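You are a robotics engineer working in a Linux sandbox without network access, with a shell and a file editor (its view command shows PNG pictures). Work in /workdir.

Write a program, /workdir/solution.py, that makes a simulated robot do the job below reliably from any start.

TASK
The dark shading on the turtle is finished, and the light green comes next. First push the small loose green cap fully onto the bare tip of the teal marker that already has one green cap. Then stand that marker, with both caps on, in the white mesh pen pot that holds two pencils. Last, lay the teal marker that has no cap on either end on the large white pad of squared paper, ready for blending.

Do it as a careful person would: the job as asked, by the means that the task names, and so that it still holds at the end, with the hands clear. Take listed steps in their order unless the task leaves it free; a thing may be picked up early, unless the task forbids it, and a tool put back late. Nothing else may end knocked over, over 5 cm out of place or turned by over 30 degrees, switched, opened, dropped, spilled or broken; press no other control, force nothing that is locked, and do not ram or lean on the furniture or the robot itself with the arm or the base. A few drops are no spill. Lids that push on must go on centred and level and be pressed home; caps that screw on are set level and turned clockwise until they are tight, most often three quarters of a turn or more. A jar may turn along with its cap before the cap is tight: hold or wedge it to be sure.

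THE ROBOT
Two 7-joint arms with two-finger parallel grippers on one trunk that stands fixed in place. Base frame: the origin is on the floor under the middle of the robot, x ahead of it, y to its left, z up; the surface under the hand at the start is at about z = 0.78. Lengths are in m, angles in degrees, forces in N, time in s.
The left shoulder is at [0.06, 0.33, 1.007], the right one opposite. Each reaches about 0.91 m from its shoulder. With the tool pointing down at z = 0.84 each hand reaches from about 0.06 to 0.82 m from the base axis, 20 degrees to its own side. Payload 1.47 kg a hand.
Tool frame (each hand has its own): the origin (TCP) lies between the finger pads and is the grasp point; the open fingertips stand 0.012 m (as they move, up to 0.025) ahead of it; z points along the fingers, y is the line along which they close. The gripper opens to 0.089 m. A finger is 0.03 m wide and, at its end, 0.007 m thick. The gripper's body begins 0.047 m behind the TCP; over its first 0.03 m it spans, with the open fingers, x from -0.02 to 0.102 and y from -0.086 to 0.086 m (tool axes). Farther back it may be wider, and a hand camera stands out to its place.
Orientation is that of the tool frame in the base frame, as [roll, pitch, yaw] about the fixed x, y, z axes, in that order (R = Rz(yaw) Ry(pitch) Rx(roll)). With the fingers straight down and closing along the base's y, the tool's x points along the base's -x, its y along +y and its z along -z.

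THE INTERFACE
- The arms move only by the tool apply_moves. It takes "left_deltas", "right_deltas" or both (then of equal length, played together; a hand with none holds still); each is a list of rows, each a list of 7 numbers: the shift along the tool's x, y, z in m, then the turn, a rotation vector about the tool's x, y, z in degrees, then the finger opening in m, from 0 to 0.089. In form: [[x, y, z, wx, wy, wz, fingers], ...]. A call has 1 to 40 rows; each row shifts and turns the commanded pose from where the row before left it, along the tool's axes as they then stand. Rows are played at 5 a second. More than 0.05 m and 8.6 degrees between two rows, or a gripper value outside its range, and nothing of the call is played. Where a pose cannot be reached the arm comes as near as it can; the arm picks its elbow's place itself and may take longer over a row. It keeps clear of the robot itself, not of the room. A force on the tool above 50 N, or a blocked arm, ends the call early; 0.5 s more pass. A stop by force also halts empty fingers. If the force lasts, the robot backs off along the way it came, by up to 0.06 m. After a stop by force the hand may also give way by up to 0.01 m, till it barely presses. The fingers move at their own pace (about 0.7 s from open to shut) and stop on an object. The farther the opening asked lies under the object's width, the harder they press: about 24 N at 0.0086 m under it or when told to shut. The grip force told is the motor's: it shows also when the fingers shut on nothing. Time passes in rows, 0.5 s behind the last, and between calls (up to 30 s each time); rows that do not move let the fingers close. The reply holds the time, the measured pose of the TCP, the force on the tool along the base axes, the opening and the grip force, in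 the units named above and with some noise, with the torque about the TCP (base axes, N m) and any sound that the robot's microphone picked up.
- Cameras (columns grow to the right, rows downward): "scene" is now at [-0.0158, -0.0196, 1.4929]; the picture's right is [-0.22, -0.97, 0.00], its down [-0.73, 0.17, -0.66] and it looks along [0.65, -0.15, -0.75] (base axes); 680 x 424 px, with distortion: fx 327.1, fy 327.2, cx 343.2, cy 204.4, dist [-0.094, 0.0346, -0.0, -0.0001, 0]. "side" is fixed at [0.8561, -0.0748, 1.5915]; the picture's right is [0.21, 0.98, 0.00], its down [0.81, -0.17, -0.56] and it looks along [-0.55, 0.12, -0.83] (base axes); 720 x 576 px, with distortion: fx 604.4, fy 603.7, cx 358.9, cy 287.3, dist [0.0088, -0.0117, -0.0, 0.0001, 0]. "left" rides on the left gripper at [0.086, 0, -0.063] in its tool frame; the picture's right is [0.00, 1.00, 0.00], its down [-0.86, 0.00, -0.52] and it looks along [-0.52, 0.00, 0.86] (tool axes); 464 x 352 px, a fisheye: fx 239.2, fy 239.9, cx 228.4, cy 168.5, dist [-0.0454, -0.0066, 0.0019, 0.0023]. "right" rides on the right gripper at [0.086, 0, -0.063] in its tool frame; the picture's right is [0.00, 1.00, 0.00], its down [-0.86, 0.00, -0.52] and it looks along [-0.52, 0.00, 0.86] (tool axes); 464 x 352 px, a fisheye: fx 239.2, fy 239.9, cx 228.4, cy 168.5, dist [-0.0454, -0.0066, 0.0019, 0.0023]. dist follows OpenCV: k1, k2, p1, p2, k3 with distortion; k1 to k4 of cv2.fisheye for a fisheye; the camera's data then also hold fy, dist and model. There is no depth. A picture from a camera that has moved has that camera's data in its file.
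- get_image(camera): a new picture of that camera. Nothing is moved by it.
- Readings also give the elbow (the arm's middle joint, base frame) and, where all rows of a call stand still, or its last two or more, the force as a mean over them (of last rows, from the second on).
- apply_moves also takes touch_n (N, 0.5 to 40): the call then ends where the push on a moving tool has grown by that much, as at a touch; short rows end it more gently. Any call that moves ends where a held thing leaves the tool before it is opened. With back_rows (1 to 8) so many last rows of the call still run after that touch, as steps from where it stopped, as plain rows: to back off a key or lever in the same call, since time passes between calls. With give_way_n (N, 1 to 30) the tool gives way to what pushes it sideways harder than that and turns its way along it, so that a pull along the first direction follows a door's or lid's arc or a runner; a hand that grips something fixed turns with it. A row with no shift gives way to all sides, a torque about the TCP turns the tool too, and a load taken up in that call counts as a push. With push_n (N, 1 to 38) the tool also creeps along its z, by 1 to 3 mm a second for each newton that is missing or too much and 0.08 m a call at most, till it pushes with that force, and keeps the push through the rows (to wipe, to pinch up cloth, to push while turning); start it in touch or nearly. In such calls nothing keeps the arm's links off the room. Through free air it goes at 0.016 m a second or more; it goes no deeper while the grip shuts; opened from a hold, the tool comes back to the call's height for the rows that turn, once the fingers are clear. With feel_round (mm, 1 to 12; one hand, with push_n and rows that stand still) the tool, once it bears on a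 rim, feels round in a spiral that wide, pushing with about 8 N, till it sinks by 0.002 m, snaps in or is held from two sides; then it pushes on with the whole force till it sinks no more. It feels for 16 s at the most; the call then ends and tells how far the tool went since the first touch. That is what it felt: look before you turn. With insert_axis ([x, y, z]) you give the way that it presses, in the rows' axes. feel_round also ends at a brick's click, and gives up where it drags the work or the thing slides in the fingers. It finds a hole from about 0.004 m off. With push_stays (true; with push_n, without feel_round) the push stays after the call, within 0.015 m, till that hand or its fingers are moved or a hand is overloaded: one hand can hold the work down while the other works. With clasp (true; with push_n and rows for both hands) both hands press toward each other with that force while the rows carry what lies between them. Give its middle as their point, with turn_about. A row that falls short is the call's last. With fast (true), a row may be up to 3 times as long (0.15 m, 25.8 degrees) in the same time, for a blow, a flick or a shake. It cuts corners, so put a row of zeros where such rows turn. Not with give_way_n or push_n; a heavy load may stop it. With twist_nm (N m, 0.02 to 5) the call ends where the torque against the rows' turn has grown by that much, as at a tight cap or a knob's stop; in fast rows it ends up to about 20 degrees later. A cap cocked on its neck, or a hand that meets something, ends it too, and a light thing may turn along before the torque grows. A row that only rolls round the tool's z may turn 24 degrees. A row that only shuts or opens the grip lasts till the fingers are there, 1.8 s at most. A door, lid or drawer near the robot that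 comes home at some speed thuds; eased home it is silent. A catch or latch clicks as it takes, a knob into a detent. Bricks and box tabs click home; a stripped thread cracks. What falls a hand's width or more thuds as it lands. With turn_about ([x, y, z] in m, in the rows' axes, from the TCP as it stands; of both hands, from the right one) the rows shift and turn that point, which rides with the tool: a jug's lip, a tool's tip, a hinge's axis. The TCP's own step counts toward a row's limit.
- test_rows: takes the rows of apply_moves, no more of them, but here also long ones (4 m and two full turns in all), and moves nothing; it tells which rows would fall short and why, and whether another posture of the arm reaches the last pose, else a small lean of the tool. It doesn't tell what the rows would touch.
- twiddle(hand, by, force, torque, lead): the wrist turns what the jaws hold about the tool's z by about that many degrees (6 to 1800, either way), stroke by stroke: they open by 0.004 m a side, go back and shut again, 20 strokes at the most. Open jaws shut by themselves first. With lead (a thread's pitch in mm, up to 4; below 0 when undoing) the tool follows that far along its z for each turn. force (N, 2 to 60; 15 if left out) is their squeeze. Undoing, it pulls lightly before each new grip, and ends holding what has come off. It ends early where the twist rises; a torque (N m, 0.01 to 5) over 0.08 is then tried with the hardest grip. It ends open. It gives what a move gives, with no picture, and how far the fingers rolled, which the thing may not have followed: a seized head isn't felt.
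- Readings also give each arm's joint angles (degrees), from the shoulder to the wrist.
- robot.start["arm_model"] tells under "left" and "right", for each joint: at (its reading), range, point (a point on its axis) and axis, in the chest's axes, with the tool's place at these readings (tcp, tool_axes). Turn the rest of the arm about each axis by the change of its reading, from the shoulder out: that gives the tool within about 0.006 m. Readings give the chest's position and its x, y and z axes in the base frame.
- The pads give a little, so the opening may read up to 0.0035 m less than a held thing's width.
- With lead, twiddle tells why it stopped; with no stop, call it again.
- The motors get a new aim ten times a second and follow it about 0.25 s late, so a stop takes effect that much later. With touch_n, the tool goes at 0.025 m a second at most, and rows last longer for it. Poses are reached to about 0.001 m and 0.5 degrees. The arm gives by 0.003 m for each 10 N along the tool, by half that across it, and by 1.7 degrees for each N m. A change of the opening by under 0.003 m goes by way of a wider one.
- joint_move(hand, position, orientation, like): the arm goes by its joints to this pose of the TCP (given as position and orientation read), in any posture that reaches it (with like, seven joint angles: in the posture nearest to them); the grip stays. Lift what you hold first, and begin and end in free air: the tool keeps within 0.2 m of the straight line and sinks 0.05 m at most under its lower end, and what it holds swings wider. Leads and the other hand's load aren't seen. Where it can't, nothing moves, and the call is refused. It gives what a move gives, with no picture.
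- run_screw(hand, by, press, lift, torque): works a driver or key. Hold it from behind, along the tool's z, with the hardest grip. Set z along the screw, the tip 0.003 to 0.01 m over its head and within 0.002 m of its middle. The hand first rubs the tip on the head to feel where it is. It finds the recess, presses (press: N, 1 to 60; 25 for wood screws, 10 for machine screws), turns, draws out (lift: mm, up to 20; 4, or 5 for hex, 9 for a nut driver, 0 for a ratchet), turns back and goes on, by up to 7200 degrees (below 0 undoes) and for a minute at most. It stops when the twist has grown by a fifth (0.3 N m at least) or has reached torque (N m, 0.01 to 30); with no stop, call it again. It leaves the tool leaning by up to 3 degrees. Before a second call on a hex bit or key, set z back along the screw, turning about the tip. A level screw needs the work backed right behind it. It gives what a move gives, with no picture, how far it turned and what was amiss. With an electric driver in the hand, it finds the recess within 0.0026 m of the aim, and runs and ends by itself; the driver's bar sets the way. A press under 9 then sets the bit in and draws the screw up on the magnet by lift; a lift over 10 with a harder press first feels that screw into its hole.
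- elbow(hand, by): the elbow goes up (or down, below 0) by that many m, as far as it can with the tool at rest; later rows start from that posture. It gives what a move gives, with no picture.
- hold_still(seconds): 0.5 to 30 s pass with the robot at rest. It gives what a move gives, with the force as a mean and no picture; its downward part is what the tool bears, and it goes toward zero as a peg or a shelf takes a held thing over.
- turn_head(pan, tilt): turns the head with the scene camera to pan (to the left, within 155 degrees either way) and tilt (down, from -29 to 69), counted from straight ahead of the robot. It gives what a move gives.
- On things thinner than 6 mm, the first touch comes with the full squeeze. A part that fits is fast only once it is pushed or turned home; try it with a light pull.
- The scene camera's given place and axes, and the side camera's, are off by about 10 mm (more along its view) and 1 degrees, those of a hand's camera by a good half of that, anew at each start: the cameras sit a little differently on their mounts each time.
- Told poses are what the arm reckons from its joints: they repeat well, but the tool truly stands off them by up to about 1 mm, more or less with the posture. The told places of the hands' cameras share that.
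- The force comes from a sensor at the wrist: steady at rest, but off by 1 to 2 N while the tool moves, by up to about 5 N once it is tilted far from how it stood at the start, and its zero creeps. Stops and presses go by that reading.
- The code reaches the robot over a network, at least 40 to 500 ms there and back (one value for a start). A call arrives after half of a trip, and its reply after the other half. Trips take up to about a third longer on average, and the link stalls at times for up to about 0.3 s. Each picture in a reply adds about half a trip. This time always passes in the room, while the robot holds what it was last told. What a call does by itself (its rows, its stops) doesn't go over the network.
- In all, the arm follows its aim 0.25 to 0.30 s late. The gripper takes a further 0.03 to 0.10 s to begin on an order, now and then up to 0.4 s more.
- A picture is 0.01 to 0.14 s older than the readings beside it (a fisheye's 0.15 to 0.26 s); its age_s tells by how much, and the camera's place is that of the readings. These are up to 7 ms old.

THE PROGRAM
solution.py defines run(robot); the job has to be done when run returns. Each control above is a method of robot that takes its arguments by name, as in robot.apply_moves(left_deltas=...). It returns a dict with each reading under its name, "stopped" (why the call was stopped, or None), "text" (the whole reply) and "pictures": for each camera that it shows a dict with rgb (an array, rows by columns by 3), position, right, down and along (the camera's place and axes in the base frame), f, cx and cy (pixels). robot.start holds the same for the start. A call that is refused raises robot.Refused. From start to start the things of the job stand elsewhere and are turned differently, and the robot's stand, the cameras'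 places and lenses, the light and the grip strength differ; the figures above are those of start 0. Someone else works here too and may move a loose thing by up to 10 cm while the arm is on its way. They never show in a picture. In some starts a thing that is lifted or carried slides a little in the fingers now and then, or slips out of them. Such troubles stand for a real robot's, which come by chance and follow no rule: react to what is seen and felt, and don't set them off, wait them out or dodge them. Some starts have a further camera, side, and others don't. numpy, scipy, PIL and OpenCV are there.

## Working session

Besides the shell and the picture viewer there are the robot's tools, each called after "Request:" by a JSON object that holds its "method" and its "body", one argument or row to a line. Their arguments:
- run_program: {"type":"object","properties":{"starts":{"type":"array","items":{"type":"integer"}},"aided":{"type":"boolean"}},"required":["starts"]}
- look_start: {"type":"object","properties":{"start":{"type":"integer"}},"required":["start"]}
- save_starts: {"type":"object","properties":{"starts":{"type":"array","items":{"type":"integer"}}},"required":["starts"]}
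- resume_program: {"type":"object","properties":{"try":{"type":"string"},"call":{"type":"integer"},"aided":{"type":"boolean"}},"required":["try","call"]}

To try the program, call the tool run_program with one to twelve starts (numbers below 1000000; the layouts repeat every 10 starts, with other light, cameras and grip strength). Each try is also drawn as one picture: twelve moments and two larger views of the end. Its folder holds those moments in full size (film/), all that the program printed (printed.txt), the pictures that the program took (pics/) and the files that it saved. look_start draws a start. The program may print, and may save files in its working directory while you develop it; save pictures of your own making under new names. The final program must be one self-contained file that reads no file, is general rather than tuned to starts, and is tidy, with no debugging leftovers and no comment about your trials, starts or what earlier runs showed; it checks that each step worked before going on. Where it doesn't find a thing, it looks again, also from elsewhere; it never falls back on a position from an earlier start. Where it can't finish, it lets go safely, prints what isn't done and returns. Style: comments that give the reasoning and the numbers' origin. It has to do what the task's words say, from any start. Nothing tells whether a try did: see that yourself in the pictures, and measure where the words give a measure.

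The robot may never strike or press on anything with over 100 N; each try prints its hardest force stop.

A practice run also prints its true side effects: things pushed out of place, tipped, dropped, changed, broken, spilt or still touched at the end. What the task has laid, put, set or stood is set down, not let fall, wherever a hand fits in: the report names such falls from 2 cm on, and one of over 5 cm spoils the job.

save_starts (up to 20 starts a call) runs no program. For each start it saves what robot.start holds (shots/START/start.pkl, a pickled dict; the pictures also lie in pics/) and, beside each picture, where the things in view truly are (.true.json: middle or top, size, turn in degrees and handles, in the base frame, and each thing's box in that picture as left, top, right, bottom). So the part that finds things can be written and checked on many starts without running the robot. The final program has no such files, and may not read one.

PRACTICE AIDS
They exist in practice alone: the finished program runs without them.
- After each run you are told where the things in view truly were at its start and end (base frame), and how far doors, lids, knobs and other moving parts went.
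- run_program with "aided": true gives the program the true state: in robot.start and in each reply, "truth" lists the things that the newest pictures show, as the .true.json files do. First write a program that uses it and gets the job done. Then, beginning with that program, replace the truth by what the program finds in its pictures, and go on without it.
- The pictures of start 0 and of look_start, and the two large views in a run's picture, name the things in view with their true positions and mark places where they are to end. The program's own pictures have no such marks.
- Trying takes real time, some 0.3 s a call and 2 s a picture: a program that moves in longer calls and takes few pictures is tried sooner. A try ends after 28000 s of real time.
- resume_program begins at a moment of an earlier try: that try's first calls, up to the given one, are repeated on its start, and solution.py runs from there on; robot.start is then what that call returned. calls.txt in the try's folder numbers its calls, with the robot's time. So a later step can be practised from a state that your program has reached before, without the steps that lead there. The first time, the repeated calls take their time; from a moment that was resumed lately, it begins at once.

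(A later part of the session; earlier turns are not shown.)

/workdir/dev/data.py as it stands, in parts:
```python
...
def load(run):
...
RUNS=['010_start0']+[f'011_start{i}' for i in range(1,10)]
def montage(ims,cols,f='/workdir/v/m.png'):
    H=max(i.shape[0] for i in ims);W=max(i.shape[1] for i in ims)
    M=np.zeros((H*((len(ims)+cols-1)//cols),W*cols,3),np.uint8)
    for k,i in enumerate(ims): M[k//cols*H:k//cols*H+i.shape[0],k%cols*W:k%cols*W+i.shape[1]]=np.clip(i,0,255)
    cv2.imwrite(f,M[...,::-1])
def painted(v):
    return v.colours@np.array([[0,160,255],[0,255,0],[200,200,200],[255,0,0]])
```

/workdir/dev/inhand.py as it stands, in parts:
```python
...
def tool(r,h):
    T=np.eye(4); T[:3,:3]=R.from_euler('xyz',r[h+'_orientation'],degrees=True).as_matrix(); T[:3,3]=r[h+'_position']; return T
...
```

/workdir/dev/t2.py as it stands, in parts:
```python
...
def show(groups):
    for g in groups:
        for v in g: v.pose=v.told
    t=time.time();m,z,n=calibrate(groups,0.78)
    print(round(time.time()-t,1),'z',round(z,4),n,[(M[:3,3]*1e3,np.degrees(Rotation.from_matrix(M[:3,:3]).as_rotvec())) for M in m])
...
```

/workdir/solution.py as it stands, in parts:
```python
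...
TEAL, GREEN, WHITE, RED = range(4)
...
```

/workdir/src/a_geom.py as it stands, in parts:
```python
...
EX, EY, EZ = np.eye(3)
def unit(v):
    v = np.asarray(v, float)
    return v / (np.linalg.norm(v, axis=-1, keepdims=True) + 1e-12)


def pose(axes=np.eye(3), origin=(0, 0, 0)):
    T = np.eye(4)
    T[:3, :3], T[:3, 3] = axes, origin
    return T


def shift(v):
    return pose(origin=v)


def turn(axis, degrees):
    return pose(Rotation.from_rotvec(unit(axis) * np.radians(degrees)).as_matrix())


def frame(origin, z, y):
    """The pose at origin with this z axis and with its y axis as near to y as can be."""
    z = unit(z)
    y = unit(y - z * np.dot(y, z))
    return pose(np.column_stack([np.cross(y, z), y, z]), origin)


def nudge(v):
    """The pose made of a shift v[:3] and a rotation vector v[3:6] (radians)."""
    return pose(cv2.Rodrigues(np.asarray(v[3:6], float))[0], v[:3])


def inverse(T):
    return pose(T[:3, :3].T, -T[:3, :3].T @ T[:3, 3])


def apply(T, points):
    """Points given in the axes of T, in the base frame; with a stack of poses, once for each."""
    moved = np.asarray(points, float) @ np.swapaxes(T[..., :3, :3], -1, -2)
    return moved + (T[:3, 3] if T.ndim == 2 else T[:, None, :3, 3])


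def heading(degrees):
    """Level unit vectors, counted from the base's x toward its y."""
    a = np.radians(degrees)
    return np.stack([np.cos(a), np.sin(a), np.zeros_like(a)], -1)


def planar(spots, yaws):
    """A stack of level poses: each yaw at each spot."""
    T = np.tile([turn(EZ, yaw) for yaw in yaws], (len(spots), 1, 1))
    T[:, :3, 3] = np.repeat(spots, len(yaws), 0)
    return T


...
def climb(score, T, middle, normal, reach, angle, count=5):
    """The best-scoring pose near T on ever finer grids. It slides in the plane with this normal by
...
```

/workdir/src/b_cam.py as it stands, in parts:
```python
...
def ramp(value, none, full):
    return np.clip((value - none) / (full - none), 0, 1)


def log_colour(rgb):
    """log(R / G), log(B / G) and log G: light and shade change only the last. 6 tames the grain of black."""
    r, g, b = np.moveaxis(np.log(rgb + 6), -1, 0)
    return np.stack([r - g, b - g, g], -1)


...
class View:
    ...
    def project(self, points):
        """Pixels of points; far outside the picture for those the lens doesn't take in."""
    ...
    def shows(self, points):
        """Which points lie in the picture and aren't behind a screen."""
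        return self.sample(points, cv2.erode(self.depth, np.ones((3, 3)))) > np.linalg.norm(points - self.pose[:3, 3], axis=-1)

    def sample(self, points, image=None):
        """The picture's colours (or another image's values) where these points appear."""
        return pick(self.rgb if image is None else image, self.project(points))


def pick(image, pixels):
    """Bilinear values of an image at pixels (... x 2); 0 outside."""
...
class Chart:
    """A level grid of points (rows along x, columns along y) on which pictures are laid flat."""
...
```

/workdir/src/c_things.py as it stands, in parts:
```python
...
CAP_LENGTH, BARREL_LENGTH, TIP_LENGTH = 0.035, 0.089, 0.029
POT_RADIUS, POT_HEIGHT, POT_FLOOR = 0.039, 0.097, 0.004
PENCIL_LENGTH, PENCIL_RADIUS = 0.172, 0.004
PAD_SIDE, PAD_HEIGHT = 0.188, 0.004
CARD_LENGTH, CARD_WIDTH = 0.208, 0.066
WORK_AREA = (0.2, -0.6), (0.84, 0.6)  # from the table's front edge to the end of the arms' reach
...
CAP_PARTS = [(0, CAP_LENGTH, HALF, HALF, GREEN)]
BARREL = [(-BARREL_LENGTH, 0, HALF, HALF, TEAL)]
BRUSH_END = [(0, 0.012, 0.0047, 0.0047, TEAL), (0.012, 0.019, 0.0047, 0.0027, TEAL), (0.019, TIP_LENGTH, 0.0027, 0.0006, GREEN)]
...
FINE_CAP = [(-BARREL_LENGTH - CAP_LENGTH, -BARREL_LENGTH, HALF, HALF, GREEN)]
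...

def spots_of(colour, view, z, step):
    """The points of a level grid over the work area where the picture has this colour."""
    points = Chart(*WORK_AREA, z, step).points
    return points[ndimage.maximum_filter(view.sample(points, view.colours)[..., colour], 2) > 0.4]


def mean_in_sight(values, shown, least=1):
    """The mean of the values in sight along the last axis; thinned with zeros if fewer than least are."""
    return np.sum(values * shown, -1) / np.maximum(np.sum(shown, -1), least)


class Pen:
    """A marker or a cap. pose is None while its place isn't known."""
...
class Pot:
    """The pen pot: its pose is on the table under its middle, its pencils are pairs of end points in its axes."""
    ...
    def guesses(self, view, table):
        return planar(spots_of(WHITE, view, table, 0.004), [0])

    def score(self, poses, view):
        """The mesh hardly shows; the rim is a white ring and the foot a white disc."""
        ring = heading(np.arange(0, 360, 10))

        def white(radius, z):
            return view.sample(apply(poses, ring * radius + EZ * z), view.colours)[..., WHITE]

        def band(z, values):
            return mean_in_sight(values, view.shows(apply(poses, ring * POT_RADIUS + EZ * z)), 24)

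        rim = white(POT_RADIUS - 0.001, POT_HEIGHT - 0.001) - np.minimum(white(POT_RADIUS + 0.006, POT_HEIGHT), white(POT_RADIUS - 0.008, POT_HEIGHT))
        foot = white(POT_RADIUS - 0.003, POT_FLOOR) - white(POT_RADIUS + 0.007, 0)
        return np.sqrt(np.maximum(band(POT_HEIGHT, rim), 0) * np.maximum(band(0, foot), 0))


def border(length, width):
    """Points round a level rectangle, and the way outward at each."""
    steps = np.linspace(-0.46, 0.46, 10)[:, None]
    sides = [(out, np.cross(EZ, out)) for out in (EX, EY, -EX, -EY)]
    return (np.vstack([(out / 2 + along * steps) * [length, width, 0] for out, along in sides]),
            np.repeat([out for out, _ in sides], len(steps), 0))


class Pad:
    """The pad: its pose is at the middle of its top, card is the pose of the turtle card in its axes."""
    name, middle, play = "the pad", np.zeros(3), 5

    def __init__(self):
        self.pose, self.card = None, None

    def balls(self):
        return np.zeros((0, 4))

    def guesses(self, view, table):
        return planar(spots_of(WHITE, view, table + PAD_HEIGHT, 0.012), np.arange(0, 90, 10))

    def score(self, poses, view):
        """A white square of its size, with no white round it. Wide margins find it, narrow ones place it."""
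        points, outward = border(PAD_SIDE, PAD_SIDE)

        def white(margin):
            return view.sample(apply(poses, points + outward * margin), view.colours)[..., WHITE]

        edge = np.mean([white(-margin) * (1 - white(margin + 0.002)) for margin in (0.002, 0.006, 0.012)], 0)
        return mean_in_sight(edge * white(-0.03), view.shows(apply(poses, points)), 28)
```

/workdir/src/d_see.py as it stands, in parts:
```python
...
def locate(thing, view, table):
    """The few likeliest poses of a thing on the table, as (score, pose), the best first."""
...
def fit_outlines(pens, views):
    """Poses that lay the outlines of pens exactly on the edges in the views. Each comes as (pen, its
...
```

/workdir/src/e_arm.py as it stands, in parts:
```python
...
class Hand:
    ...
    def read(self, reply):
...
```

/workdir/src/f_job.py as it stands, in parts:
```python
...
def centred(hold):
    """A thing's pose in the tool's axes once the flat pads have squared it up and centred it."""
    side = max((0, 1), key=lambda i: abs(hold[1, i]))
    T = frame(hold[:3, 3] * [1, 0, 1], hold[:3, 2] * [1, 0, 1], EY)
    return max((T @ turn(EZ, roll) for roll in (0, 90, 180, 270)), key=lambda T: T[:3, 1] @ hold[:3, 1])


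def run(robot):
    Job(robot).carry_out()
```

View /workdir/v/m.png

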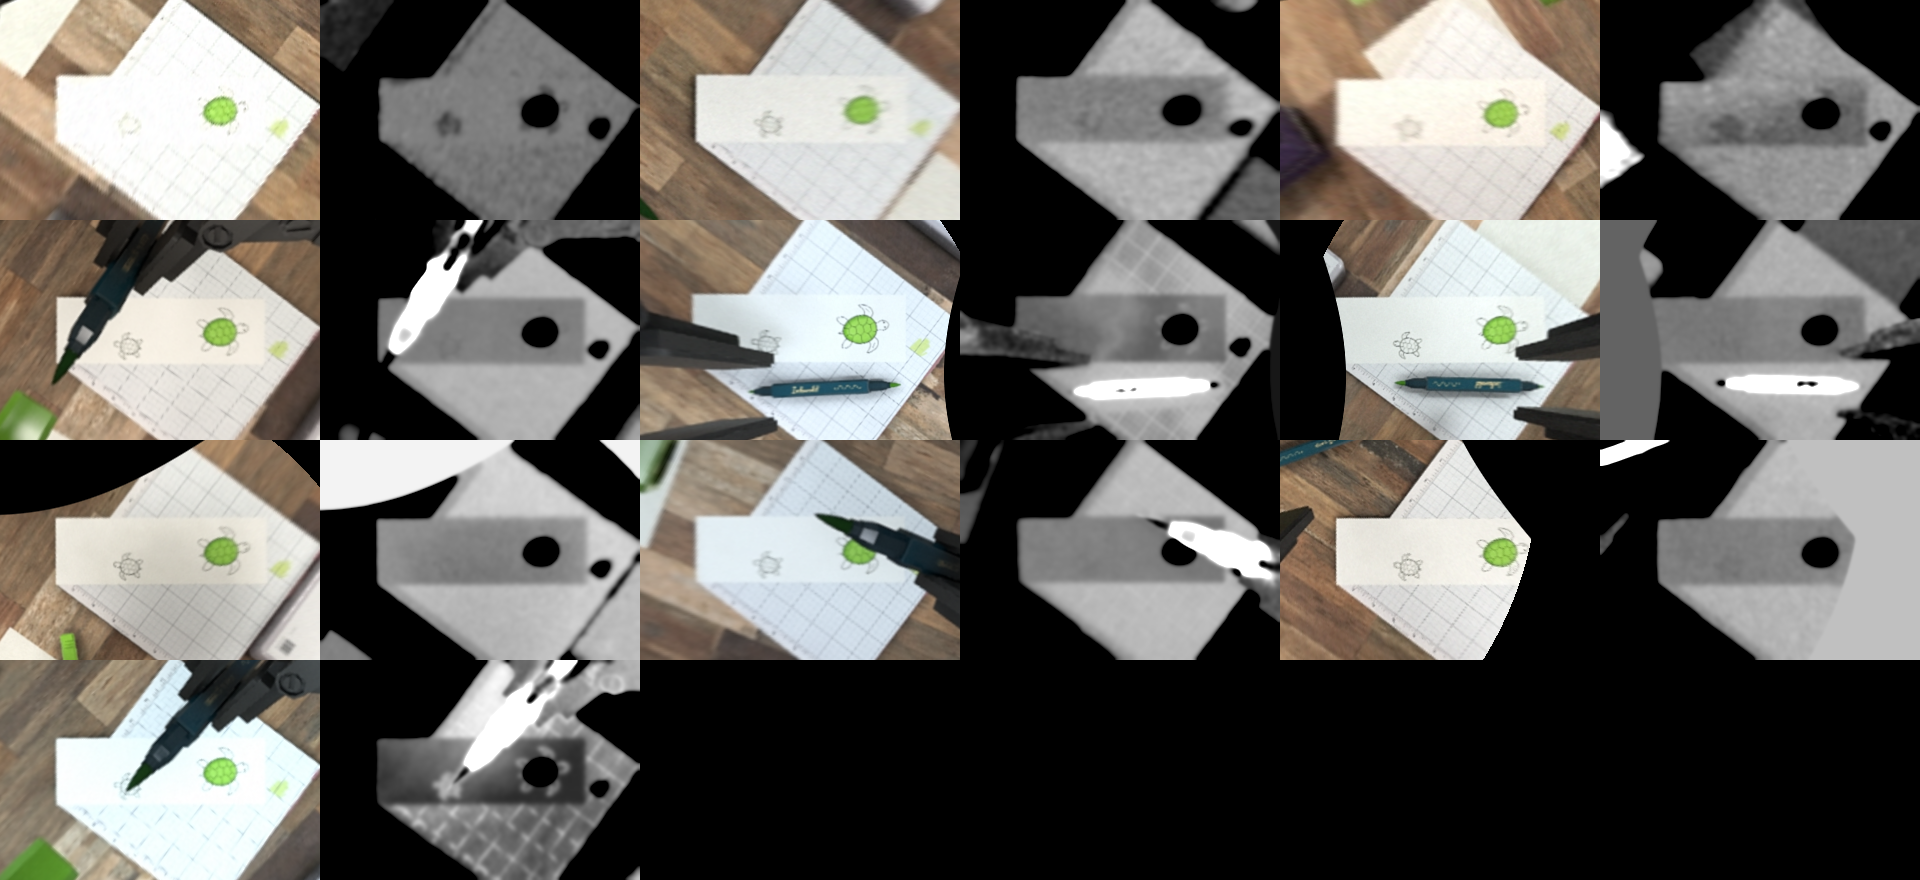

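```bash
cd /workdir && python3 - <<'E'
s=open('src/c_things.py').read()
s=s.replace("POT_RADIUS, POT_HEIGHT, POT_FLOOR = 0.039, 0.097, 0.004","POT_RADIUS, POT_HEIGHT, POT_FLOOR = 0.0395, 0.0973, 0.004  # to the middle of the rim's 4 mm wire")
s=s.replace("CARD_LENGTH, CARD_WIDTH = 0.208, 0.066","CARD_LENGTH, CARD_WIDTH, TURTLE = 0.208, 0.066, 0.06  # the green shell is this far from the card's middle")
a=s.index('        rim = white(POT_RADIUS - 0.001'); b=s.index('def border(')
s=s[:a]+'''        rim = white(POT_RADIUS, POT_HEIGHT) - (white(POT_RADIUS + 0.005, POT_HEIGHT) + white(POT_RADIUS - 0.005, POT_HEIGHT)) / 2
        foot = white(POT_RADIUS - 0.001, 0.009) - white(POT_RADIUS + 0.006, 0.006)  # its wall is 9 mm high
        return np.sqrt(np.maximum(band(POT_HEIGHT, rim), 0) * np.maximum(band(0, foot), 0))

    def study(self, view):
        """Finds the red and the green pencil, which lean side by side from the floor's edge over the
        opposite rim. Keeps what it knew if they don't show well."""
        reach = POT_RADIUS - 0.0045 - PENCIL_RADIUS
        offsets, yaws = np.arange(-0.016, 0.0161, 0.002), np.arange(0, 360, 3)
        chord = np.sqrt(reach ** 2 - offsets ** 2)
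        feet = np.column_stack([-chord, offsets, 0 * chord + POT_FLOOR + PENCIL_RADIUS])
        slopes = unit(np.column_stack([2 * chord, 0 * chord, POT_HEIGHT - feet[:, 2]]))
        # The mesh pales their lower parts, and their upper ends are sharpened.
        points = feet[:, None] + slopes[:, None] * np.linspace(0.04, PENCIL_LENGTH - 0.025, 16)[:, None]
        points = apply(self.pose @ planar([np.zeros(3)], yaws), points.reshape(-1, 3)).reshape(len(yaws), len(offsets), -1, 3)
        across = unit(np.cross(points - view.pose[:3, 3], points[:, :, -1:] - points[:, :, :1]))
        stripes = [view.sample(points + across * by, view.colours) for by in (-0.002, 0.002, -0.008, 0.008)]
        fit = (stripes[0] + stripes[1]) / 2 * (1 - (stripes[2] + stripes[3]) / 2)
        fit = np.array([mean_in_sight(fit[..., colour], view.shows(points), 12) for colour in (RED, GREEN)])
        # Seen from the side, the offset across the pot hardly shows; small ones are likelier.
        fit -= 300 * offsets ** 2
        both = fit.max(2).sum(0)
        if both.max() > 0.6:
            spin = turn(EZ, yaws[both.argmax()])
            self.pencils = [apply(spin, [feet[i], feet[i] + slopes[i] * PENCIL_LENGTH]) for i in fit[:, both.argmax()].argmax(1)]
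        return both.max()


'''+s[b:]
s=s.rstrip()+'''

    def study(self, view):
        """Finds the card by the turtle's shell and by its edges, which stand out over the wood or
        are yellower than the pad. Keeps what it knew if the shell doesn't show."""
        points, outward = border(CARD_LENGTH, CARD_WIDTH)
        ring = heading(np.arange(0, 360, 30))

        def score(poses):
            green = [view.sample(apply(poses, EX * TURTLE + ring * radius), view.colours)[..., GREEN].mean(1) for radius in (0.01, 0.019)]
            pixels = [view.project(apply(poses, points + outward * margin)) for margin in (-0.004, 0.004)]
            white = [pick(view.colours, at)[..., WHITE] for at in pixels]
            yellow = [log_colour(pick(view.rgb, at)) @ [1, -1, 0] for at in pixels]
            edge = white[0] * np.maximum(1 - white[1], 0.5 * ramp(yellow[0] - yellow[1], 0, 0.04))
            return (green[0] - green[1]) * (mean_in_sight(edge + white[0], view.shows(apply(poses, points)), 20) / 2)

        shells = spots_of(GREEN, view, self.pose[2, 3], 0.005)
        shells = shells[np.linalg.norm(shells - self.pose[:3, 3], axis=1) < PAD_SIDE * 0.7]
        poses = planar(shells, np.arange(0, 360, 5)) @ shift(-EX * TURTLE)
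        if len(poses):
            fit, T = climb(score, poses[score(poses).argmax()], np.zeros(3), EZ, 0.004, 3)
            if fit > 0.3:
                self.card = inverse(self.pose) @ T
            return fit
'''
open('src/c_things.py','w').write(s)
E
cat > dev/t13.py <<'E'
from data import *
from multiprocessing import Pool
def job(run):
    out=[]
    for s in load(run):
        if s.cam not in('left','right'): continue
        v=s.view
        if 'pot' in s.true and 'pencils' in s.true:
            T=s.true['pot']; vis=v.shows(apply(T,np.vstack([heading(np.arange(0,360,10))*0.04+EZ*z for z in(0,0.097)]))).mean(); d=np.linalg.norm(T[:3,3]-v.pose[:3,3])
            if vis>0.75 and d<0.42:
                p=Pot(); F=locate(p,v,s.table)
                if F:
                    p.pose=F[0][1]; f=p.study(v)
                    e=max(min(np.linalg.norm(apply(p.pose,q)-np.array(t),axis=1).max() for q in p.pencils) for t in s.true['pencils']) if p.pencils else np.nan
                    out.append(('pot',run[-1],s.i,vis,d,F[0][0],max([0]+[f[0] for f in F[1:]]),np.linalg.norm((p.pose-T)[:2,3])*1e3,f,e*1e3))
        if 'pad' in s.true and 'card' in s.true:
            T=s.true['pad']; vis=v.shows(apply(T,border(PAD_SIDE,PAD_SIDE)[0])).mean(); d=np.linalg.norm(T[:3,3]-v.pose[:3,3])
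            if vis>0.7 and d<0.36 and s.i%2:
                p=Pad(); F=locate(p,v,s.table)
                if F:
                    p.pose=F[0][1]; f=p.study(v); e=np.nan
                    if p.card is not None:
                        K=p.pose@p.card; e=min(np.linalg.norm(apply(K,[[0.1,0,0],[-0.1,0,0]])-apply(s.true['card']@turn(EZ,a),[[0.1,0,0],[-0.1,0,0]]),axis=1).max() for a in(0,180))
                    out.append(('pad',run[-1],s.i,vis,d,F[0][0],max([0]+[f[0] for f in F[1:]]),np.linalg.norm((p.pose-T)[:2,3])*1e3,f or 0,e*1e3))
    return out
with Pool(2) as p: R=sum(p.map(job,RUNS),[])
for k in('pot','pad'):
    A=[r for r in R if r[0]==k]; X=np.array([r[3:] for r in A],float); print(k,len(A),'nan',np.isnan(X[:,-1]).sum())
    for j,n in enumerate('vis d score second err detail derr'.split()): print('  ',n,np.round(np.nanpercentile(X[:,j],[0,10,50,90,100]),2))
    for j in (4,6):
        for i in np.argsort(-np.nan_to_num(X[:,j]))[:5]: print('     ',A[i][1:3],np.round(X[i],2))
E
cd dev; export OMP_NUM_THREADS=1 OPENBLAS_NUM_THREADS=1; python3 t13.py; python3 t10.py pad bad 10 True True /workdir/v/m.png
```

```text
pot 76 nan 15
   vis [0.76 0.81 1.   1.   1.  ]
   d [0.24 0.27 0.34 0.37 0.42]
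   score [0.16 0.45 0.6  0.69 0.81]
   second [0.   0.   0.   0.21 0.24]
   err [2.50e-01 5.60e-01 1.27e+00 2.65e+00 3.14e+02]
   detail [0.01 0.23 1.2  1.44 1.71]
   derr [  1.99   2.79   3.91   7.11 130.75]
      ('0', 48) [1.00e+00 3.80e-01 1.90e-01 0.00e+00 3.14e+02 6.00e-02      nan]
      ('3', 61) [1.0000e+00 3.3000e-01 1.6000e-01 0.0000e+00 1.1505e+02 8.0000e-02
        nan]
      ('4', 72) [0.78 0.38 0.33 0.24 9.28 0.01  nan]
      ('4', 71) [0.79 0.38 0.33 0.24 9.28 0.01  nan]
      ('4', 13) [0.78 0.3  0.52 0.   3.26 1.18 3.25]
      ('0', 13) [  0.82   0.34   0.66   0.2    0.56   1.23 130.75]
      ('8', 19) [  1.     0.36   0.58   0.     0.56   1.34 105.65]
      ('4', 51) [ 1.    0.33  0.56  0.    0.79  1.35 98.94]
      ('4', 47) [ 1.    0.27  0.59  0.    0.56  1.21 80.71]
      ('5', 40) [ 0.76  0.32  0.48  0.24  2.93  0.64 14.55]
pad 58 nan 0
   vis [0.72 0.78 0.9  1.   1.  ]
   d [0.16 0.17 0.26 0.34 0.34]
   score [0.6  0.62 0.69 0.88 0.89]
   second [0.37 0.44 0.5  0.6  0.67]
   err [ 0.5   0.79  2.14  3.38 26.97]
   detail [0.5  0.71 0.77 0.79 0.81]
   derr [ 0.62  1.4   2.56  4.3  12.54]
      ('2', 137) [ 0.75  0.17  0.69  0.56 26.97  0.78  2.55]
      ('5', 47) [0.75 0.26 0.63 0.44 5.77 0.78 2.3 ]
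      ('2', 133) [0.82 0.2  0.7  0.52 4.26 0.77 2.85]
      ('1', 35) [0.88 0.25 0.75 0.53 3.91 0.77 4.01]
      ('1', 161) [1.   0.34 0.61 0.46 3.72 0.76 2.48]
      ('7', 41) [ 0.88  0.26  0.7   0.6   3.2   0.5  12.54]
      ('3', 75) [0.78 0.16 0.88 0.44 1.   0.76 5.65]
      ('7', 53) [0.9  0.33 0.6  0.5  2.02 0.51 5.63]
      ('4', 75) [0.78 0.16 0.81 0.45 1.46 0.77 5.61]
      ('9', 57) [0.92 0.26 0.75 0.56 1.25 0.79 4.81]
```

View /workdir/v/m.png

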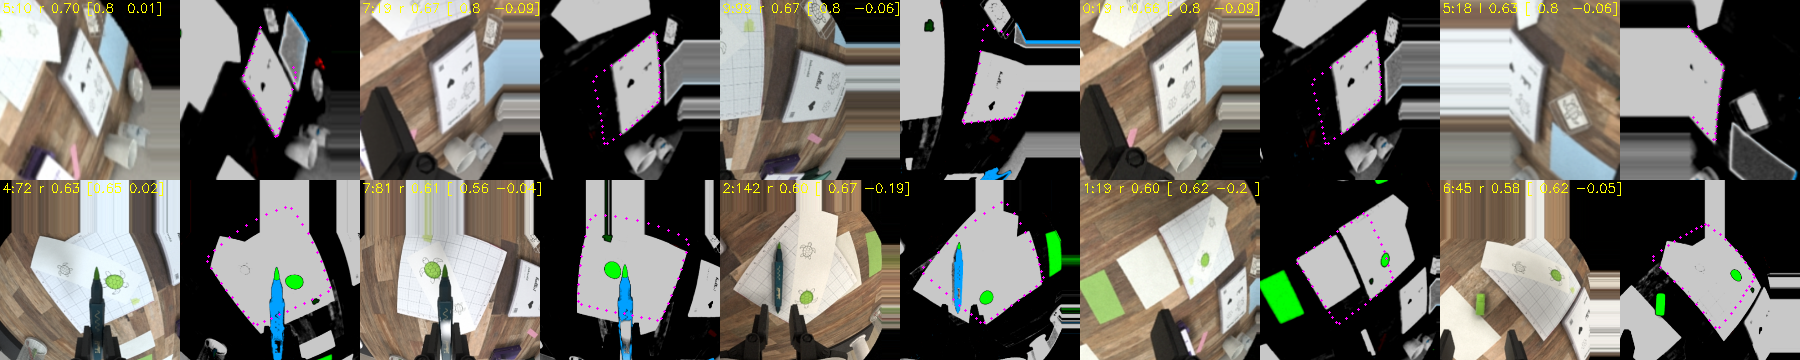

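```bash
cd /workdir/dev && cat > t14.py <<'E'
from data import *
ims=[]
for run,i in (('010_start0',13),('011_start8',19),('011_start4',51),('011_start4',47),('011_start3',61),('011_start3',53)):
    s=[s for s in load(run) if s.i==i][0]; v=s.view; p=Pot(); p.pose=s.true['pot']; print(p.study(v))
    c=v.project(apply(p.pose,[0,0,0.08])); 
    for src in (v.rgb,np.float32(painted(v))):
        im=cv2.resize(cv2.getRectSubPix(src,(151,151),tuple(map(float,c))),(302,302))
        for q in p.pencils:
            for px in v.project(apply(p.pose,np.linspace(*q,12))): cv2.circle(im,tuple(((px-c)*2+151).astype(int).tolist()),2,(255,0,255),-1)
        ims.append(im)
montage(ims,6)
E
python3 t14.py
```

```text
1.2807167428970336
1.3649276155471801
1.3414291265010834
1.267070067167282
1.1643002519607544
1.0779980907440185
```

View /workdir/v/m.png

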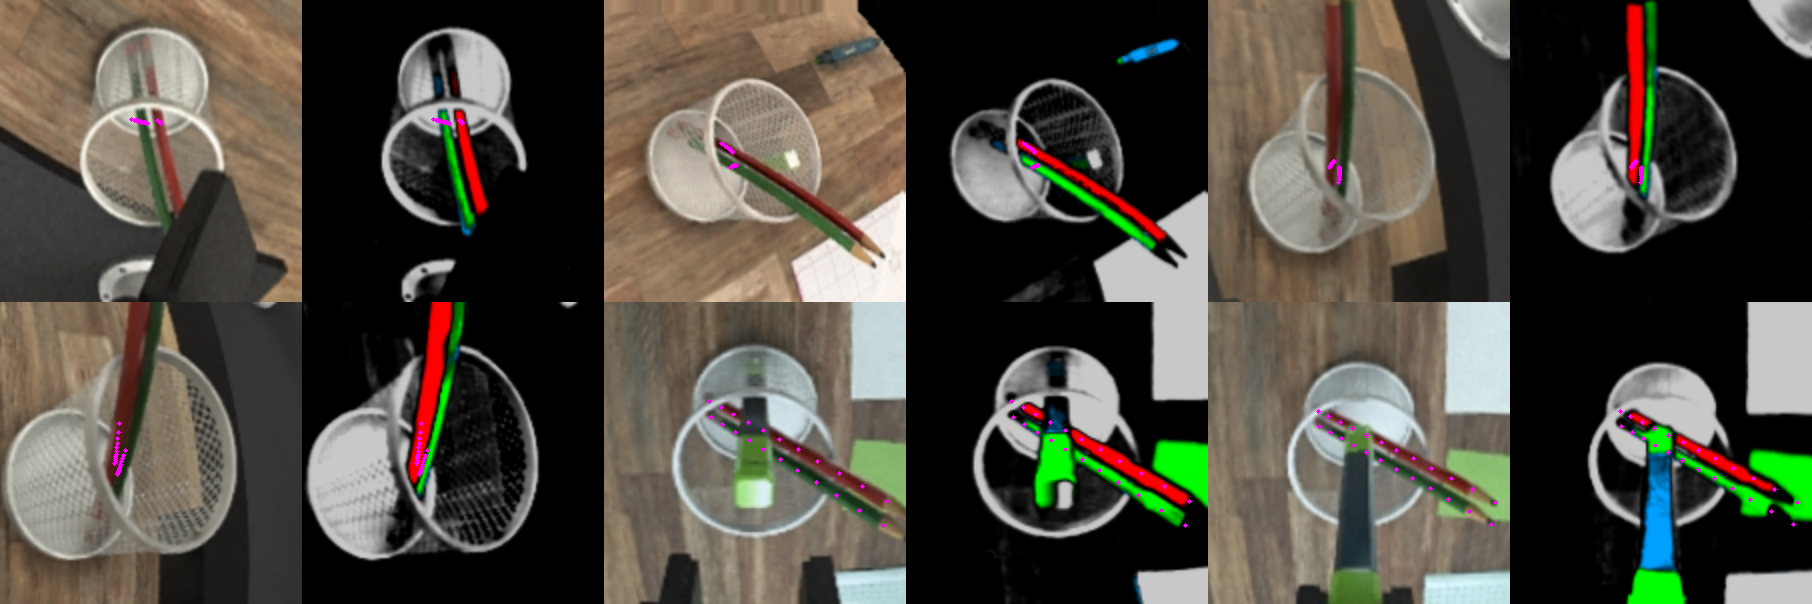

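```bash
cd /workdir && python3 - <<'E'
s=open('src/c_things.py').read()
s=s.replace('''def spots_of(colour, view, z, step):
    """The points of a level grid over the work area where the picture has this colour."""
    points = Chart(*WORK_AREA, z, step).points
    return points[ndimage.maximum_filter(view.sample(points, view.colours)[..., colour], 2) > 0.4]''','''def spots_of(colour, view, z, step, spread=2):
    """The points of a level grid over the work area where the picture has this colour within spread steps."""
    points = Chart(*WORK_AREA, z, step).points
    return points[ndimage.maximum_filter(view.sample(points, view.colours)[..., colour], spread) > 0.4]''')
s=s.replace("planar(spots_of(WHITE, view, table, 0.004), [0])","planar(spots_of(WHITE, view, table, 0.004, 11), [0])")
s=s.replace("planar(spots_of(WHITE, view, table + PAD_HEIGHT, 0.012), np.arange(0, 90, 10))","planar(spots_of(WHITE, view, table + PAD_HEIGHT, 0.012, 5), np.arange(0, 90, 10))")
s=s.replace('''        across = unit(np.cross(points - view.pose[:3, 3], points[:, :, -1:] - points[:, :, :1]))
        stripes = [view.sample(points + across * by, view.colours) for by in (-0.002, 0.002, -0.008, 0.008)]
        fit = (stripes[0] + stripes[1]) / 2 * (1 - (stripes[2] + stripes[3]) / 2)
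''','''        across = np.cross(unit(points - view.pose[:3, 3]), unit(points[:, :, -1:] - points[:, :, :1]))
        stripes = [view.sample(points + unit(across) * by, view.colours) for by in (-0.002, 0.002, -0.008, 0.008)]
        # A pencil that points at the camera would fit any speck of its colour, so its seen length counts too.
        fit = (stripes[0] + stripes[1]) / 2 * (1 - (stripes[2] + stripes[3]) / 2) * ramp(np.linalg.norm(across, axis=-1, keepdims=True), 0, 0.6)
''')
a=s.index('        """A white square of its size'); b=s.index('    def study(self, view):\n        """Finds the card')
s=s[:a]+'''        """A white square of its size, with the turtle on it and with wood or creamier card round it."""
        points, outward = border(PAD_SIDE, PAD_SIDE)
        # Wide margins find it, narrow ones place it.
        edge = np.mean([paper_edge(view, poses, points, outward * margin, -1) for margin in (0.003, 0.007, 0.013)], 0)
        edge *= view.sample(apply(poses, points * 0.7), view.colours)[..., WHITE]
        face = apply(poses, Chart((-0.08, -0.08), (0.08, 0.08), 0, 0.02).points.reshape(-1, 3))
        turtle = view.sample(face, view.colours)[..., GREEN].max(1)
        return mean_in_sight(edge, view.shows(apply(poses, points)), 30) * (0.7 + 0.3 * (turtle > 0.5))

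'''+s[b:]
s=s.replace('''class Pad:
''','''def paper_edge(view, poses, points, outward, creamier):
    """How well each point lies on the edge of white paper, which may lie on other paper that is
    less creamy (creamier = 1) or more so (-1); pad and card differ by 0.04 in log(R / B)."""
    pixels = [view.project(apply(poses, points + outward * way)) for way in (-1, 1)]
    white = [pick(view.colours, at)[..., WHITE] for at in pixels]
    cream = [log_colour(pick(view.rgb, at)) @ [1, -1, 0] for at in pixels]
    return white[0] * np.maximum(1 - white[1], 0.6 * ramp(creamier * (cream[0] - cream[1]), 0.01, 0.04))


class Pad:
''')
a=s.index('            pixels = [view.project(apply(poses, points + outward * margin))'); b=s.index('        shells = spots_of')
s=s[:a]+'''            edge = paper_edge(view, poses, points, outward * 0.004, 1) + view.sample(apply(poses, points * 0.9), view.colours)[..., WHITE]
            return (green[0] - green[1]) * mean_in_sight(edge / 2, view.shows(apply(poses, points)), 20)

'''+s[b:]
open('src/c_things.py','w').write(s)
E
cat >> src/d_see.py <<'E'


def fit_held(hands, views):
    """Where the things that these hands hold truly are. Between the flat pads a thing can slide
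    and swing in their plane only; the rest of its play stands for the arms' own errors."""
    pens = []
    for hand in hands:
        pen, pads = hand.load, hand.pose @ shift(EZ * 0.015)

        def score(poses):
            return np.mean([pen.score(poses, view, held=True) for view in views], 0)

        best, T = climb(score, pen.pose, apply(inverse(pen.pose), pads[:3, 3]), pads[:3, 1], 0.012, 16, 9)
        # One camera hardly sees a slide along its line of sight, so a far pose has to be clearly better.
        start = T if best > score(pen.pose[None])[0] + 0.12 else pen.pose
        pens.append((pen, start, pads, [0.003, 0.0007, 0.003, 0.005, 0.06, 0.005]))
    return fit_outlines(pens, views)
E
cat > dev/t15.py <<'E'
from data import *
from multiprocessing import Pool
import time
class H: pass
def job(run):
    rng=np.random.default_rng(1); S=load(run); out=[]
    for a,b in zip(S,S[1:]):
        if not(b.i==a.i+1 and {a.cam,b.cam}=={'left','right'} and 'M' in a.held and 'C' in a.held and not a.capped): continue
        if not all(k in a.true or k in b.true for k in 'MC'): continue
        true={k:b.known[k] for k in 'MC'}; gap=(inverse(true['M'])@true['C'])[2,3]; near=np.linalg.norm((true['M']-true['C'])[:3,3])<0.07
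        if len([o for o in out if o[2]==near])>=(12 if near else 3): continue
        res=[]
        for trial in range(3):
            hands=[]
            for k in 'MC':
                h=H(); h.pose=a.tool[a.held[k]]; h.load=Pen(k,FINE_CAP+BARREL+BRUSH_END if k=='M' else CAP_PARTS)
                hold=inverse(h.pose)@true[k]
                if k=='C': # the truth doesn't give the cap's direction well
                    hold=centred(hold) if abs(hold[1,2])<0.1 else None
                    if hold is None: break
                else: hold=centred(hold)
                amp=(0,1,2.5)[trial]; P=shift(EZ*0.015)
                h.load.pose=h.pose@P@nudge(amp*rng.uniform(-1,1,6)*[0.003,0,0.003,0,0.06,0])@inverse(P)@hold; hands.append(h)
            if len(hands)<2: break
            t=time.time()
            if near: T=fit_held(hands,[a.view,b.view])
            else: T=[fit_held([h],[a.view if a.cam==a.held[k] else b.view])[0] for h,k in zip(hands,'MC')]
            res.append(T); t=time.time()-t
            sc=[[float(h.load.score(P[None],v.view,True)[0]) for v in (a,b)] for h,P in zip(hands,T)]
            if near:
                D=inverse(T[0])@T[1]; Dt=inverse(frame(true['M'][:3,3],true['M'][:3,2],T[0][:3,1]))@true['C']
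                out.append((run[-1],a.i,near,trial,f"gap {gap*1e3:.0f} fit {np.round(D[:3,3]*1e3,1)} {np.round(np.degrees(D[:2,2]),1)} true {np.round(Dt[:3,3]*1e3,1)} {np.round(np.degrees(Dt[:2,2]),1)} sc {np.round(sc,2).ravel()} t{t:.1f}"))
            else:
                e=[(np.round((inverse(h.pose)[:3,:3]@(apply(P,[0,0,z])-apply(true[k],[0,0,z])))*1e3,1),round(float(np.degrees(np.arccos(min(1,P[:3,2]@true[k][:3,2])))),1)) for h,P,k,z in zip(hands,T,'MC',(0,0.0175))]
                out.append((run[-1],a.i,near,trial,f"own {e[0][0]} {e[0][1]} | {e[1][0]} {e[1][1]} sc {np.round(sc,2).ravel()}"))
    return out
with Pool(2) as p: R=sum(p.map(job,[r for r in RUNS if r[-1] in sys.argv[1]]),[])
for r in R: print(r[0],r[1],r[3],r[4])
E
cd dev; export OMP_NUM_THREADS=1 OPENBLAS_NUM_THREADS=1; python3 t13.py | grep -v "^     "; python3 t15.py 03457
```

```text
pot 79 nan 18
   vis [0.76 0.81 1.   1.   1.  ]
   d [0.24 0.28 0.34 0.37 0.42]
   score [0.19 0.51 0.61 0.69 0.81]
   second [0.   0.   0.   0.21 0.24]
   err [2.50e-01 5.60e-01 1.25e+00 2.34e+00 3.14e+02]
   detail [0.01 0.3  1.21 1.46 1.71]
   derr [1.99 2.69 3.6  4.45 7.11]
pad 58 nan 0
   vis [0.72 0.78 0.9  1.   1.  ]
   d [0.16 0.17 0.26 0.34 0.34]
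   score [0.58 0.69 0.74 0.86 0.9 ]
   second [0.37 0.43 0.47 0.53 0.69]
   err [ 0.25  1.02  2.51  4.41 30.17]
   detail [0.5  0.72 0.78 0.81 0.83]
   derr [ 0.63  1.31  2.5   3.91 17.04]
0 35 0 own [-0.5  0.1 -3. ] 0.8 | [-1.1  0.4  1.9] 2.7 sc [0.83 0.   0.   0.84]
0 35 1 own [-0.5  0.  -4.6] 2.4 | [-2.   0.3  2.8] 1.9 sc [0.83 0.   0.   0.83]
0 35 2 own [-0.5 -0.  -4.4] 2.3 | [-1.8  0.3  2.6] 2.1 sc [0.86 0.   0.   0.83]
3 34 0 own [-0.2  0.5  1.2] 0.4 | [ 0.6  0.2 -1.4] 4.9 sc [0.9  0.   0.   0.88]
3 34 1 own [-0.4  0.5  1.6] 0.3 | [-0.4  0.2 -0.5] 4.1 sc [0.91 0.   0.   0.88]
3 34 2 own [-0.3  0.5  1.4] 0.3 | [-2.4  0.1  1.5] 1.8 sc [0.91 0.   0.   0.86]
4 34 0 own [-0.7 -1.2  0.7] 0.1 | [ 0.5 -0.4 -0.6] 3.7 sc [0.84 0.   0.   0.9 ]
4 34 1 own [-1.3 -1.2  2.2] 0.7 | [-1.  -0.5  0.6] 2.6 sc [0.85 0.   0.   0.89]
4 34 2 own [-1.7 -1.1  2.8] 1.0 | [-2.4 -0.5  1.9] 0.7 sc [0.85 0.   0.   0.89]
5 34 0 own [-0.4 -0.3 -0.6] 0.1 | [ 5.1  0.4 -3.5] 7.9 sc [0.82 0.   0.   0.83]
5 34 1 own [-0.4 -0.3 -0.7] 0.1 | [ 5.2  0.4 -3.6] 8.1 sc [0.82 0.   0.   0.83]
5 34 2 own [-0.3 -0.3 -0.9] 0.0 | [-0.1  1.1  1.5] 2.9 sc [0.82 0.   0.   0.85]
7 34 0 own [-1.4  0.1  0.1] 0.6 | [0.  0.8 0.3] 4.4 sc [0.89 0.   0.   0.78]
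7 34 1 own [-1.6  0.1  0.4] 0.5 | [-0.7  0.7  0.9] 3.9 sc [0.89 0.   0.   0.78]
7 34 2 own [-1.6  0.1  0.4] 0.6 | [-0.5  0.7  0.9] 3.9 sc [0.89 0.   0.   0.78]
```

```bash
cd /workdir/dev && python3 - <<'E'
s=open('t15.py').read()
s=s.replace("    for a,b in zip(S,S[1:]):","    first=None\n    for a,b in zip(S,S[1:]):")
s=s.replace("and 'M' in a.held and 'C' in a.held and not a.capped): continue","and max(a.width.values())<0.02 and min(a.width.values())>0.01 and not b.capped and not a.capped): continue\n        if first is None: first=b; HC=inverse(b.tool[b.held['C']])@b.known['C']\n        a.held=first.held")
s=s.replace("true={k:b.known[k] for k in 'MC'};","true={k:b.known[k] for k in 'MC'}; P=a.tool[a.held['C']]@HC; true['C']=shift(apply(true['C'],[0,0,0.0175])-apply(P,[0,0,0.0175]))@P;")
s=s.replace("        if not all(k in a.true or k in b.true for k in 'MC'): continue\n","        fresh=''.join(k for k in 'MC' if k in a.true or k in b.true)\n")
s=s.replace('f"gap {gap','f"{fresh} gap {gap').replace("for r in R: print","for r in R:\n  if r[2]: print")
open('t15.py','w').write(s)
E
python3 t15.py 03457
```

```text
0 40 0 MC gap 55 fit [-0.5  0.1 54.5] [-1.  -1.3] true [-0.2 -0.8 55.3] [-0.2 -1.9] sc [0.67 0.6  0.9  0.85] t0.7
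0 40 1 MC gap 55 fit [ 0.  -0.7 55.5] [-1.   0.3] true [-0.2 -0.8 55.3] [-0.2 -1.9] sc [0.71 0.55 0.9  0.84] t0.3
0 40 2 MC gap 55 fit [-0.4  0.1 54.5] [-1.  -1.5] true [-0.2 -0.8 55.3] [-0.2 -1.9] sc [0.68 0.59 0.9  0.85] t0.3
0 43 0 MC gap 35 fit [-0.1 -0.5 32.9] [0. 0.] true [-1.  -0.3 34.6] [ 0.  -1.6] sc [0.72 0.7  0.72 0.84] t0.7
0 43 1 MC gap 35 fit [-0.1 -0.6 33. ] [ 0.  -0.2] true [-1.  -0.3 34.6] [ 0.  -1.6] sc [0.72 0.7  0.72 0.84] t0.3
0 43 2 MC gap 35 fit [-0.2  0.3 35.9] [-0.  -9.3] true [-1.  -0.3 34.6] [ 0.  -1.6] sc [0.69 0.72 0.74 0.78] t0.3
0 48 0 MC gap -1 fit [-0.4  0.9 -1.7] [-1.5 -1.8] true [-0.7  0.7 -0.5] [-0.4 -1.5] sc [0.73 0.38 0.23 0.86] t0.7
0 48 1 MC gap -1 fit [  0.4 -12.   10.1] [-0.9 27.8] true [-0.7  0.7 -0.5] [-0.4 -1.5] sc [0.77 0.42 0.42 0.88] t0.3
0 48 2 MC gap -1 fit [ 1.1  1.5 19.9] [ -0.8 -26.1] true [-0.7  0.7 -0.5] [-0.4 -1.5] sc [0.76 0.41 0.5  0.51] t0.3
3 39 0 MC gap 57 fit [ 0.3 -3.1 57.3] [ 0.6 -0.5] true [ 0.1 -2.1 57.4] [-0.2  0.4] sc [0.74 0.59 0.91 0.78] t0.7
3 39 1 MC gap 57 fit [ 0.2 -1.4 57.6] [  0.6 -16. ] true [ 0.1 -2.1 57.4] [-0.2  0.4] sc [0.74 0.59 0.72 0.73] t0.3
3 39 2 MC gap 57 fit [ 0.3 -4.  57. ] [ 0.5 19.7] true [ 0.1 -2.1 57.4] [-0.2  0.4] sc [0.74 0.6  0.73 0.79] t0.3
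3 42 0 MC gap 35 fit [ 1.7 -1.2 35.4] [0.8 0.1] true [ 0.8 -1.1 35.4] [-0.2  0.4] sc [0.73 0.6  0.74 0.75] t0.7
3 42 1 MC gap 35 fit [ 1.5 -1.  34.1] [ 0.6 -0.1] true [ 0.8 -1.1 35.4] [-0.2  0.4] sc [0.7  0.63 0.73 0.74] t0.3
3 42 2 MC gap 35 fit [ 1.6 -1.2 35.5] [0.8 0.7] true [ 0.8 -1.1 35.4] [-0.2  0.4] sc [0.73 0.6  0.75 0.76] t0.3
3 47 0 MC gap -1 fit [ 0.8 -0.  -1.6] [ 1. -0.] true [ 0.7 -0.2 -0.6] [-0.4  0.6] sc [0.61 0.4  0.98 0.82] t0.7
3 47 1 MC gap -1 fit [-2.9 -1.3 -0.9] [-0.8 12.9] true [ 0.7 -0.2 -0.6] [-0.4  0.6] sc [0.6  0.44 0.94 0.88] t0.3
3 47 2 MC gap -1 fit [ 0.9 -0.  -2.2] [1.1 2. ] true [ 0.7 -0.2 -0.6] [-0.4  0.6] sc [0.61 0.43 0.97 0.84] t0.3
4 39 0 MC gap 56 fit [ 3.7 -0.6 56.9] [ 3.4 -0.9] true [ 6.3 -1.1 55.7] [4.3 0.1] sc [0.8  0.62 1.   0.81] t0.6
4 39 1 MC gap 56 fit [ 3.9 -0.8 57. ] [3.5 6.4] true [ 6.3 -1.1 55.7] [4.3 0.1] sc [0.8  0.63 1.   0.8 ] t0.3
4 39 2 MC gap 56 fit [ 3.8 -0.7 56.9] [3.5 3.9] true [ 6.3 -1.1 55.7] [4.3 0.1] sc [0.8  0.62 1.   0.8 ] t0.3
4 42 0 MC gap 35 fit [-0.4  0.9 35.7] [-0.7 -0.1] true [-0.1  0.1 34.9] [-0.9 -0.3] sc [0.77 0.77 0.98 0.72] t0.5
4 42 1 MC gap 35 fit [-0.5  0.9 35.7] [-0.8 -0. ] true [-0.1  0.1 34.9] [-0.9 -0.3] sc [0.77 0.76 0.99 0.72] t0.3
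4 42 2 MC gap 35 fit [-0.5  0.8 35.5] [-0.7  0.2] true [-0.1  0.1 34.9] [-0.9 -0.3] sc [0.77 0.77 0.95 0.72] t0.3
4 47 0 MC gap -1 fit [ 1.   0.2 -1.1] [-0.2 -2.4] true [ 0.3 -0.5 -1.3] [-1.  -0.4] sc [0.6  0.46 0.65 0.69] t0.5
4 47 1 MC gap -1 fit [-2.9  0.2 -0.6] [-2.2  1.9] true [ 0.3 -0.5 -1.3] [-1.  -0.4] sc [0.57 0.41 0.72 0.63] t0.3
4 47 2 MC gap -1 fit [ 3.4 -2.4 -2.7] [ 1.2 20.1] true [ 0.3 -0.5 -1.3] [-1.  -0.4] sc [0.59 0.49 0.78 0.81] t0.3
5 39 0 MC gap 55 fit [-0.4  0.9 55.5] [-0.2 -1.1] true [-1.4  1.1 54.5] [-0.1 -0.2] sc [0.74 0.85 0.99 0.75] t0.6
5 39 1 MC gap 55 fit [-0.5  1.6 55.7] [-0.2  0.4] true [-1.4  1.1 54.5] [-0.1 -0.2] sc [0.74 0.85 0.94 0.78] t0.3
5 39 2 MC gap 55 fit [-0.5  0.2 55.8] [-0.  12.5] true [-1.4  1.1 54.5] [-0.1 -0.2] sc [0.74 0.85 0.94 0.85] t0.3
5 42 0 MC gap 33 fit [-1.   1.6 33.7] [-0.3  0.5] true [-1.4  1.  33.3] [-0.1  0. ] sc [0.75 0.74 0.96 0.71] t0.5
5 42 1 MC gap 33 fit [-1.   1.6 33.7] [-0.2  0.7] true [-1.4  1.  33.3] [-0.1  0. ] sc [0.75 0.74 0.95 0.69] t0.3
5 42 2 MC gap 33 fit [-1.1  1.6 33.7] [-0.3  0.6] true [-1.4  1.  33.3] [-0.1  0. ] sc [0.75 0.74 0.95 0.7 ] t0.3
5 47 0 MC gap -1 fit [ 1.1 -0.6 -0.8] [ 0.5 -0.5] true [-0.4  0.8 -0.6] [0.1 0.7] sc [0.56 0.5  0.96 0.73] t0.6
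5 47 1 MC gap -1 fit [ 0.9 -0.9  0.4] [ 0.6 14.5] true [-0.4  0.8 -0.6] [0.1 0.7] sc [0.55 0.5  0.75 0.78] t0.3
5 47 2 MC gap -1 fit [ 1.  -1.5  0.1] [ 0.4 21. ] true [-0.4  0.8 -0.6] [0.1 0.7] sc [0.56 0.5  0.78 0.93] t0.3
7 38 0 MC gap 57 fit [ 0.6  0.4 58.7] [0.8 2.2] true [ 1.5  1.1 57.3] [ 1.4 -0.3] sc [0.74 0.55 0.4  0.7 ] t0.4
7 38 1 MC gap 57 fit [ 0.7  0.8 59.7] [0.8 1. ] true [ 1.5  1.1 57.3] [ 1.4 -0.3] sc [0.76 0.58 0.42 0.69] t0.3
7 38 2 MC gap 57 fit [ 1.   0.4 58.9] [ 0.7 10.9] true [ 1.5  1.1 57.3] [ 1.4 -0.3] sc [0.75 0.54 0.38 0.69] t0.3
7 41 0 MC gap 33 fit [-1.7 -1.8 34. ] [-0.  1.] true [-1.3 -1.  33.3] [-0.1 -0. ] sc [0.76 0.56 1.   0.74] t0.3
7 41 1 MC gap 33 fit [-1.8 -1.8 34. ] [-0.1  1. ] true [-1.3 -1.  33.3] [-0.1 -0. ] sc [0.75 0.55 1.   0.74] t0.3
7 41 2 MC gap 33 fit [-1.7 -1.9 34. ] [-0.   1.2] true [-1.3 -1.  33.3] [-0.1 -0. ] sc [0.76 0.56 1.   0.75] t0.3
7 44 0 MC gap 33 fit [-2.  -0.4 34.4] [ 0.1 -0. ] true [-1.4  0.1 33.3] [ 0.4 -0.4] sc [0.76 0.58 0.96 0.73] t0.3
7 44 1 MC gap 33 fit [-2.1 -0.6 34.3] [0.1 1.6] true [-1.4  0.1 33.3] [ 0.4 -0.4] sc [0.74 0.58 0.95 0.74] t0.3
7 44 2 MC gap 33 fit [-2.  -0.5 34.3] [0.1 0.1] true [-1.4  0.1 33.3] [ 0.4 -0.4] sc [0.74 0.58 0.96 0.73] t0.3
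7 49 0 MC gap -1 fit [ 3.   0.2 -1.1] [ 1.2 -1.3] true [ 0.2 -0.  -0.6] [-0.6  0.1] sc [0.6  0.46 0.99 0.82] t0.3
7 49 1 MC gap -1 fit [ 3.1  0.2 -1.1] [ 1.1 -1.5] true [ 0.2 -0.  -0.6] [-0.6  0.1] sc [0.61 0.5  0.95 0.82] t0.3
7 49 2 MC gap -1 fit [ 2.8 -0.1 -0.9] [1.  3.8] true [ 0.2 -0.  -0.6] [-0.6  0.1] sc [0.61 0.46 0.93 0.83] t0.3
```

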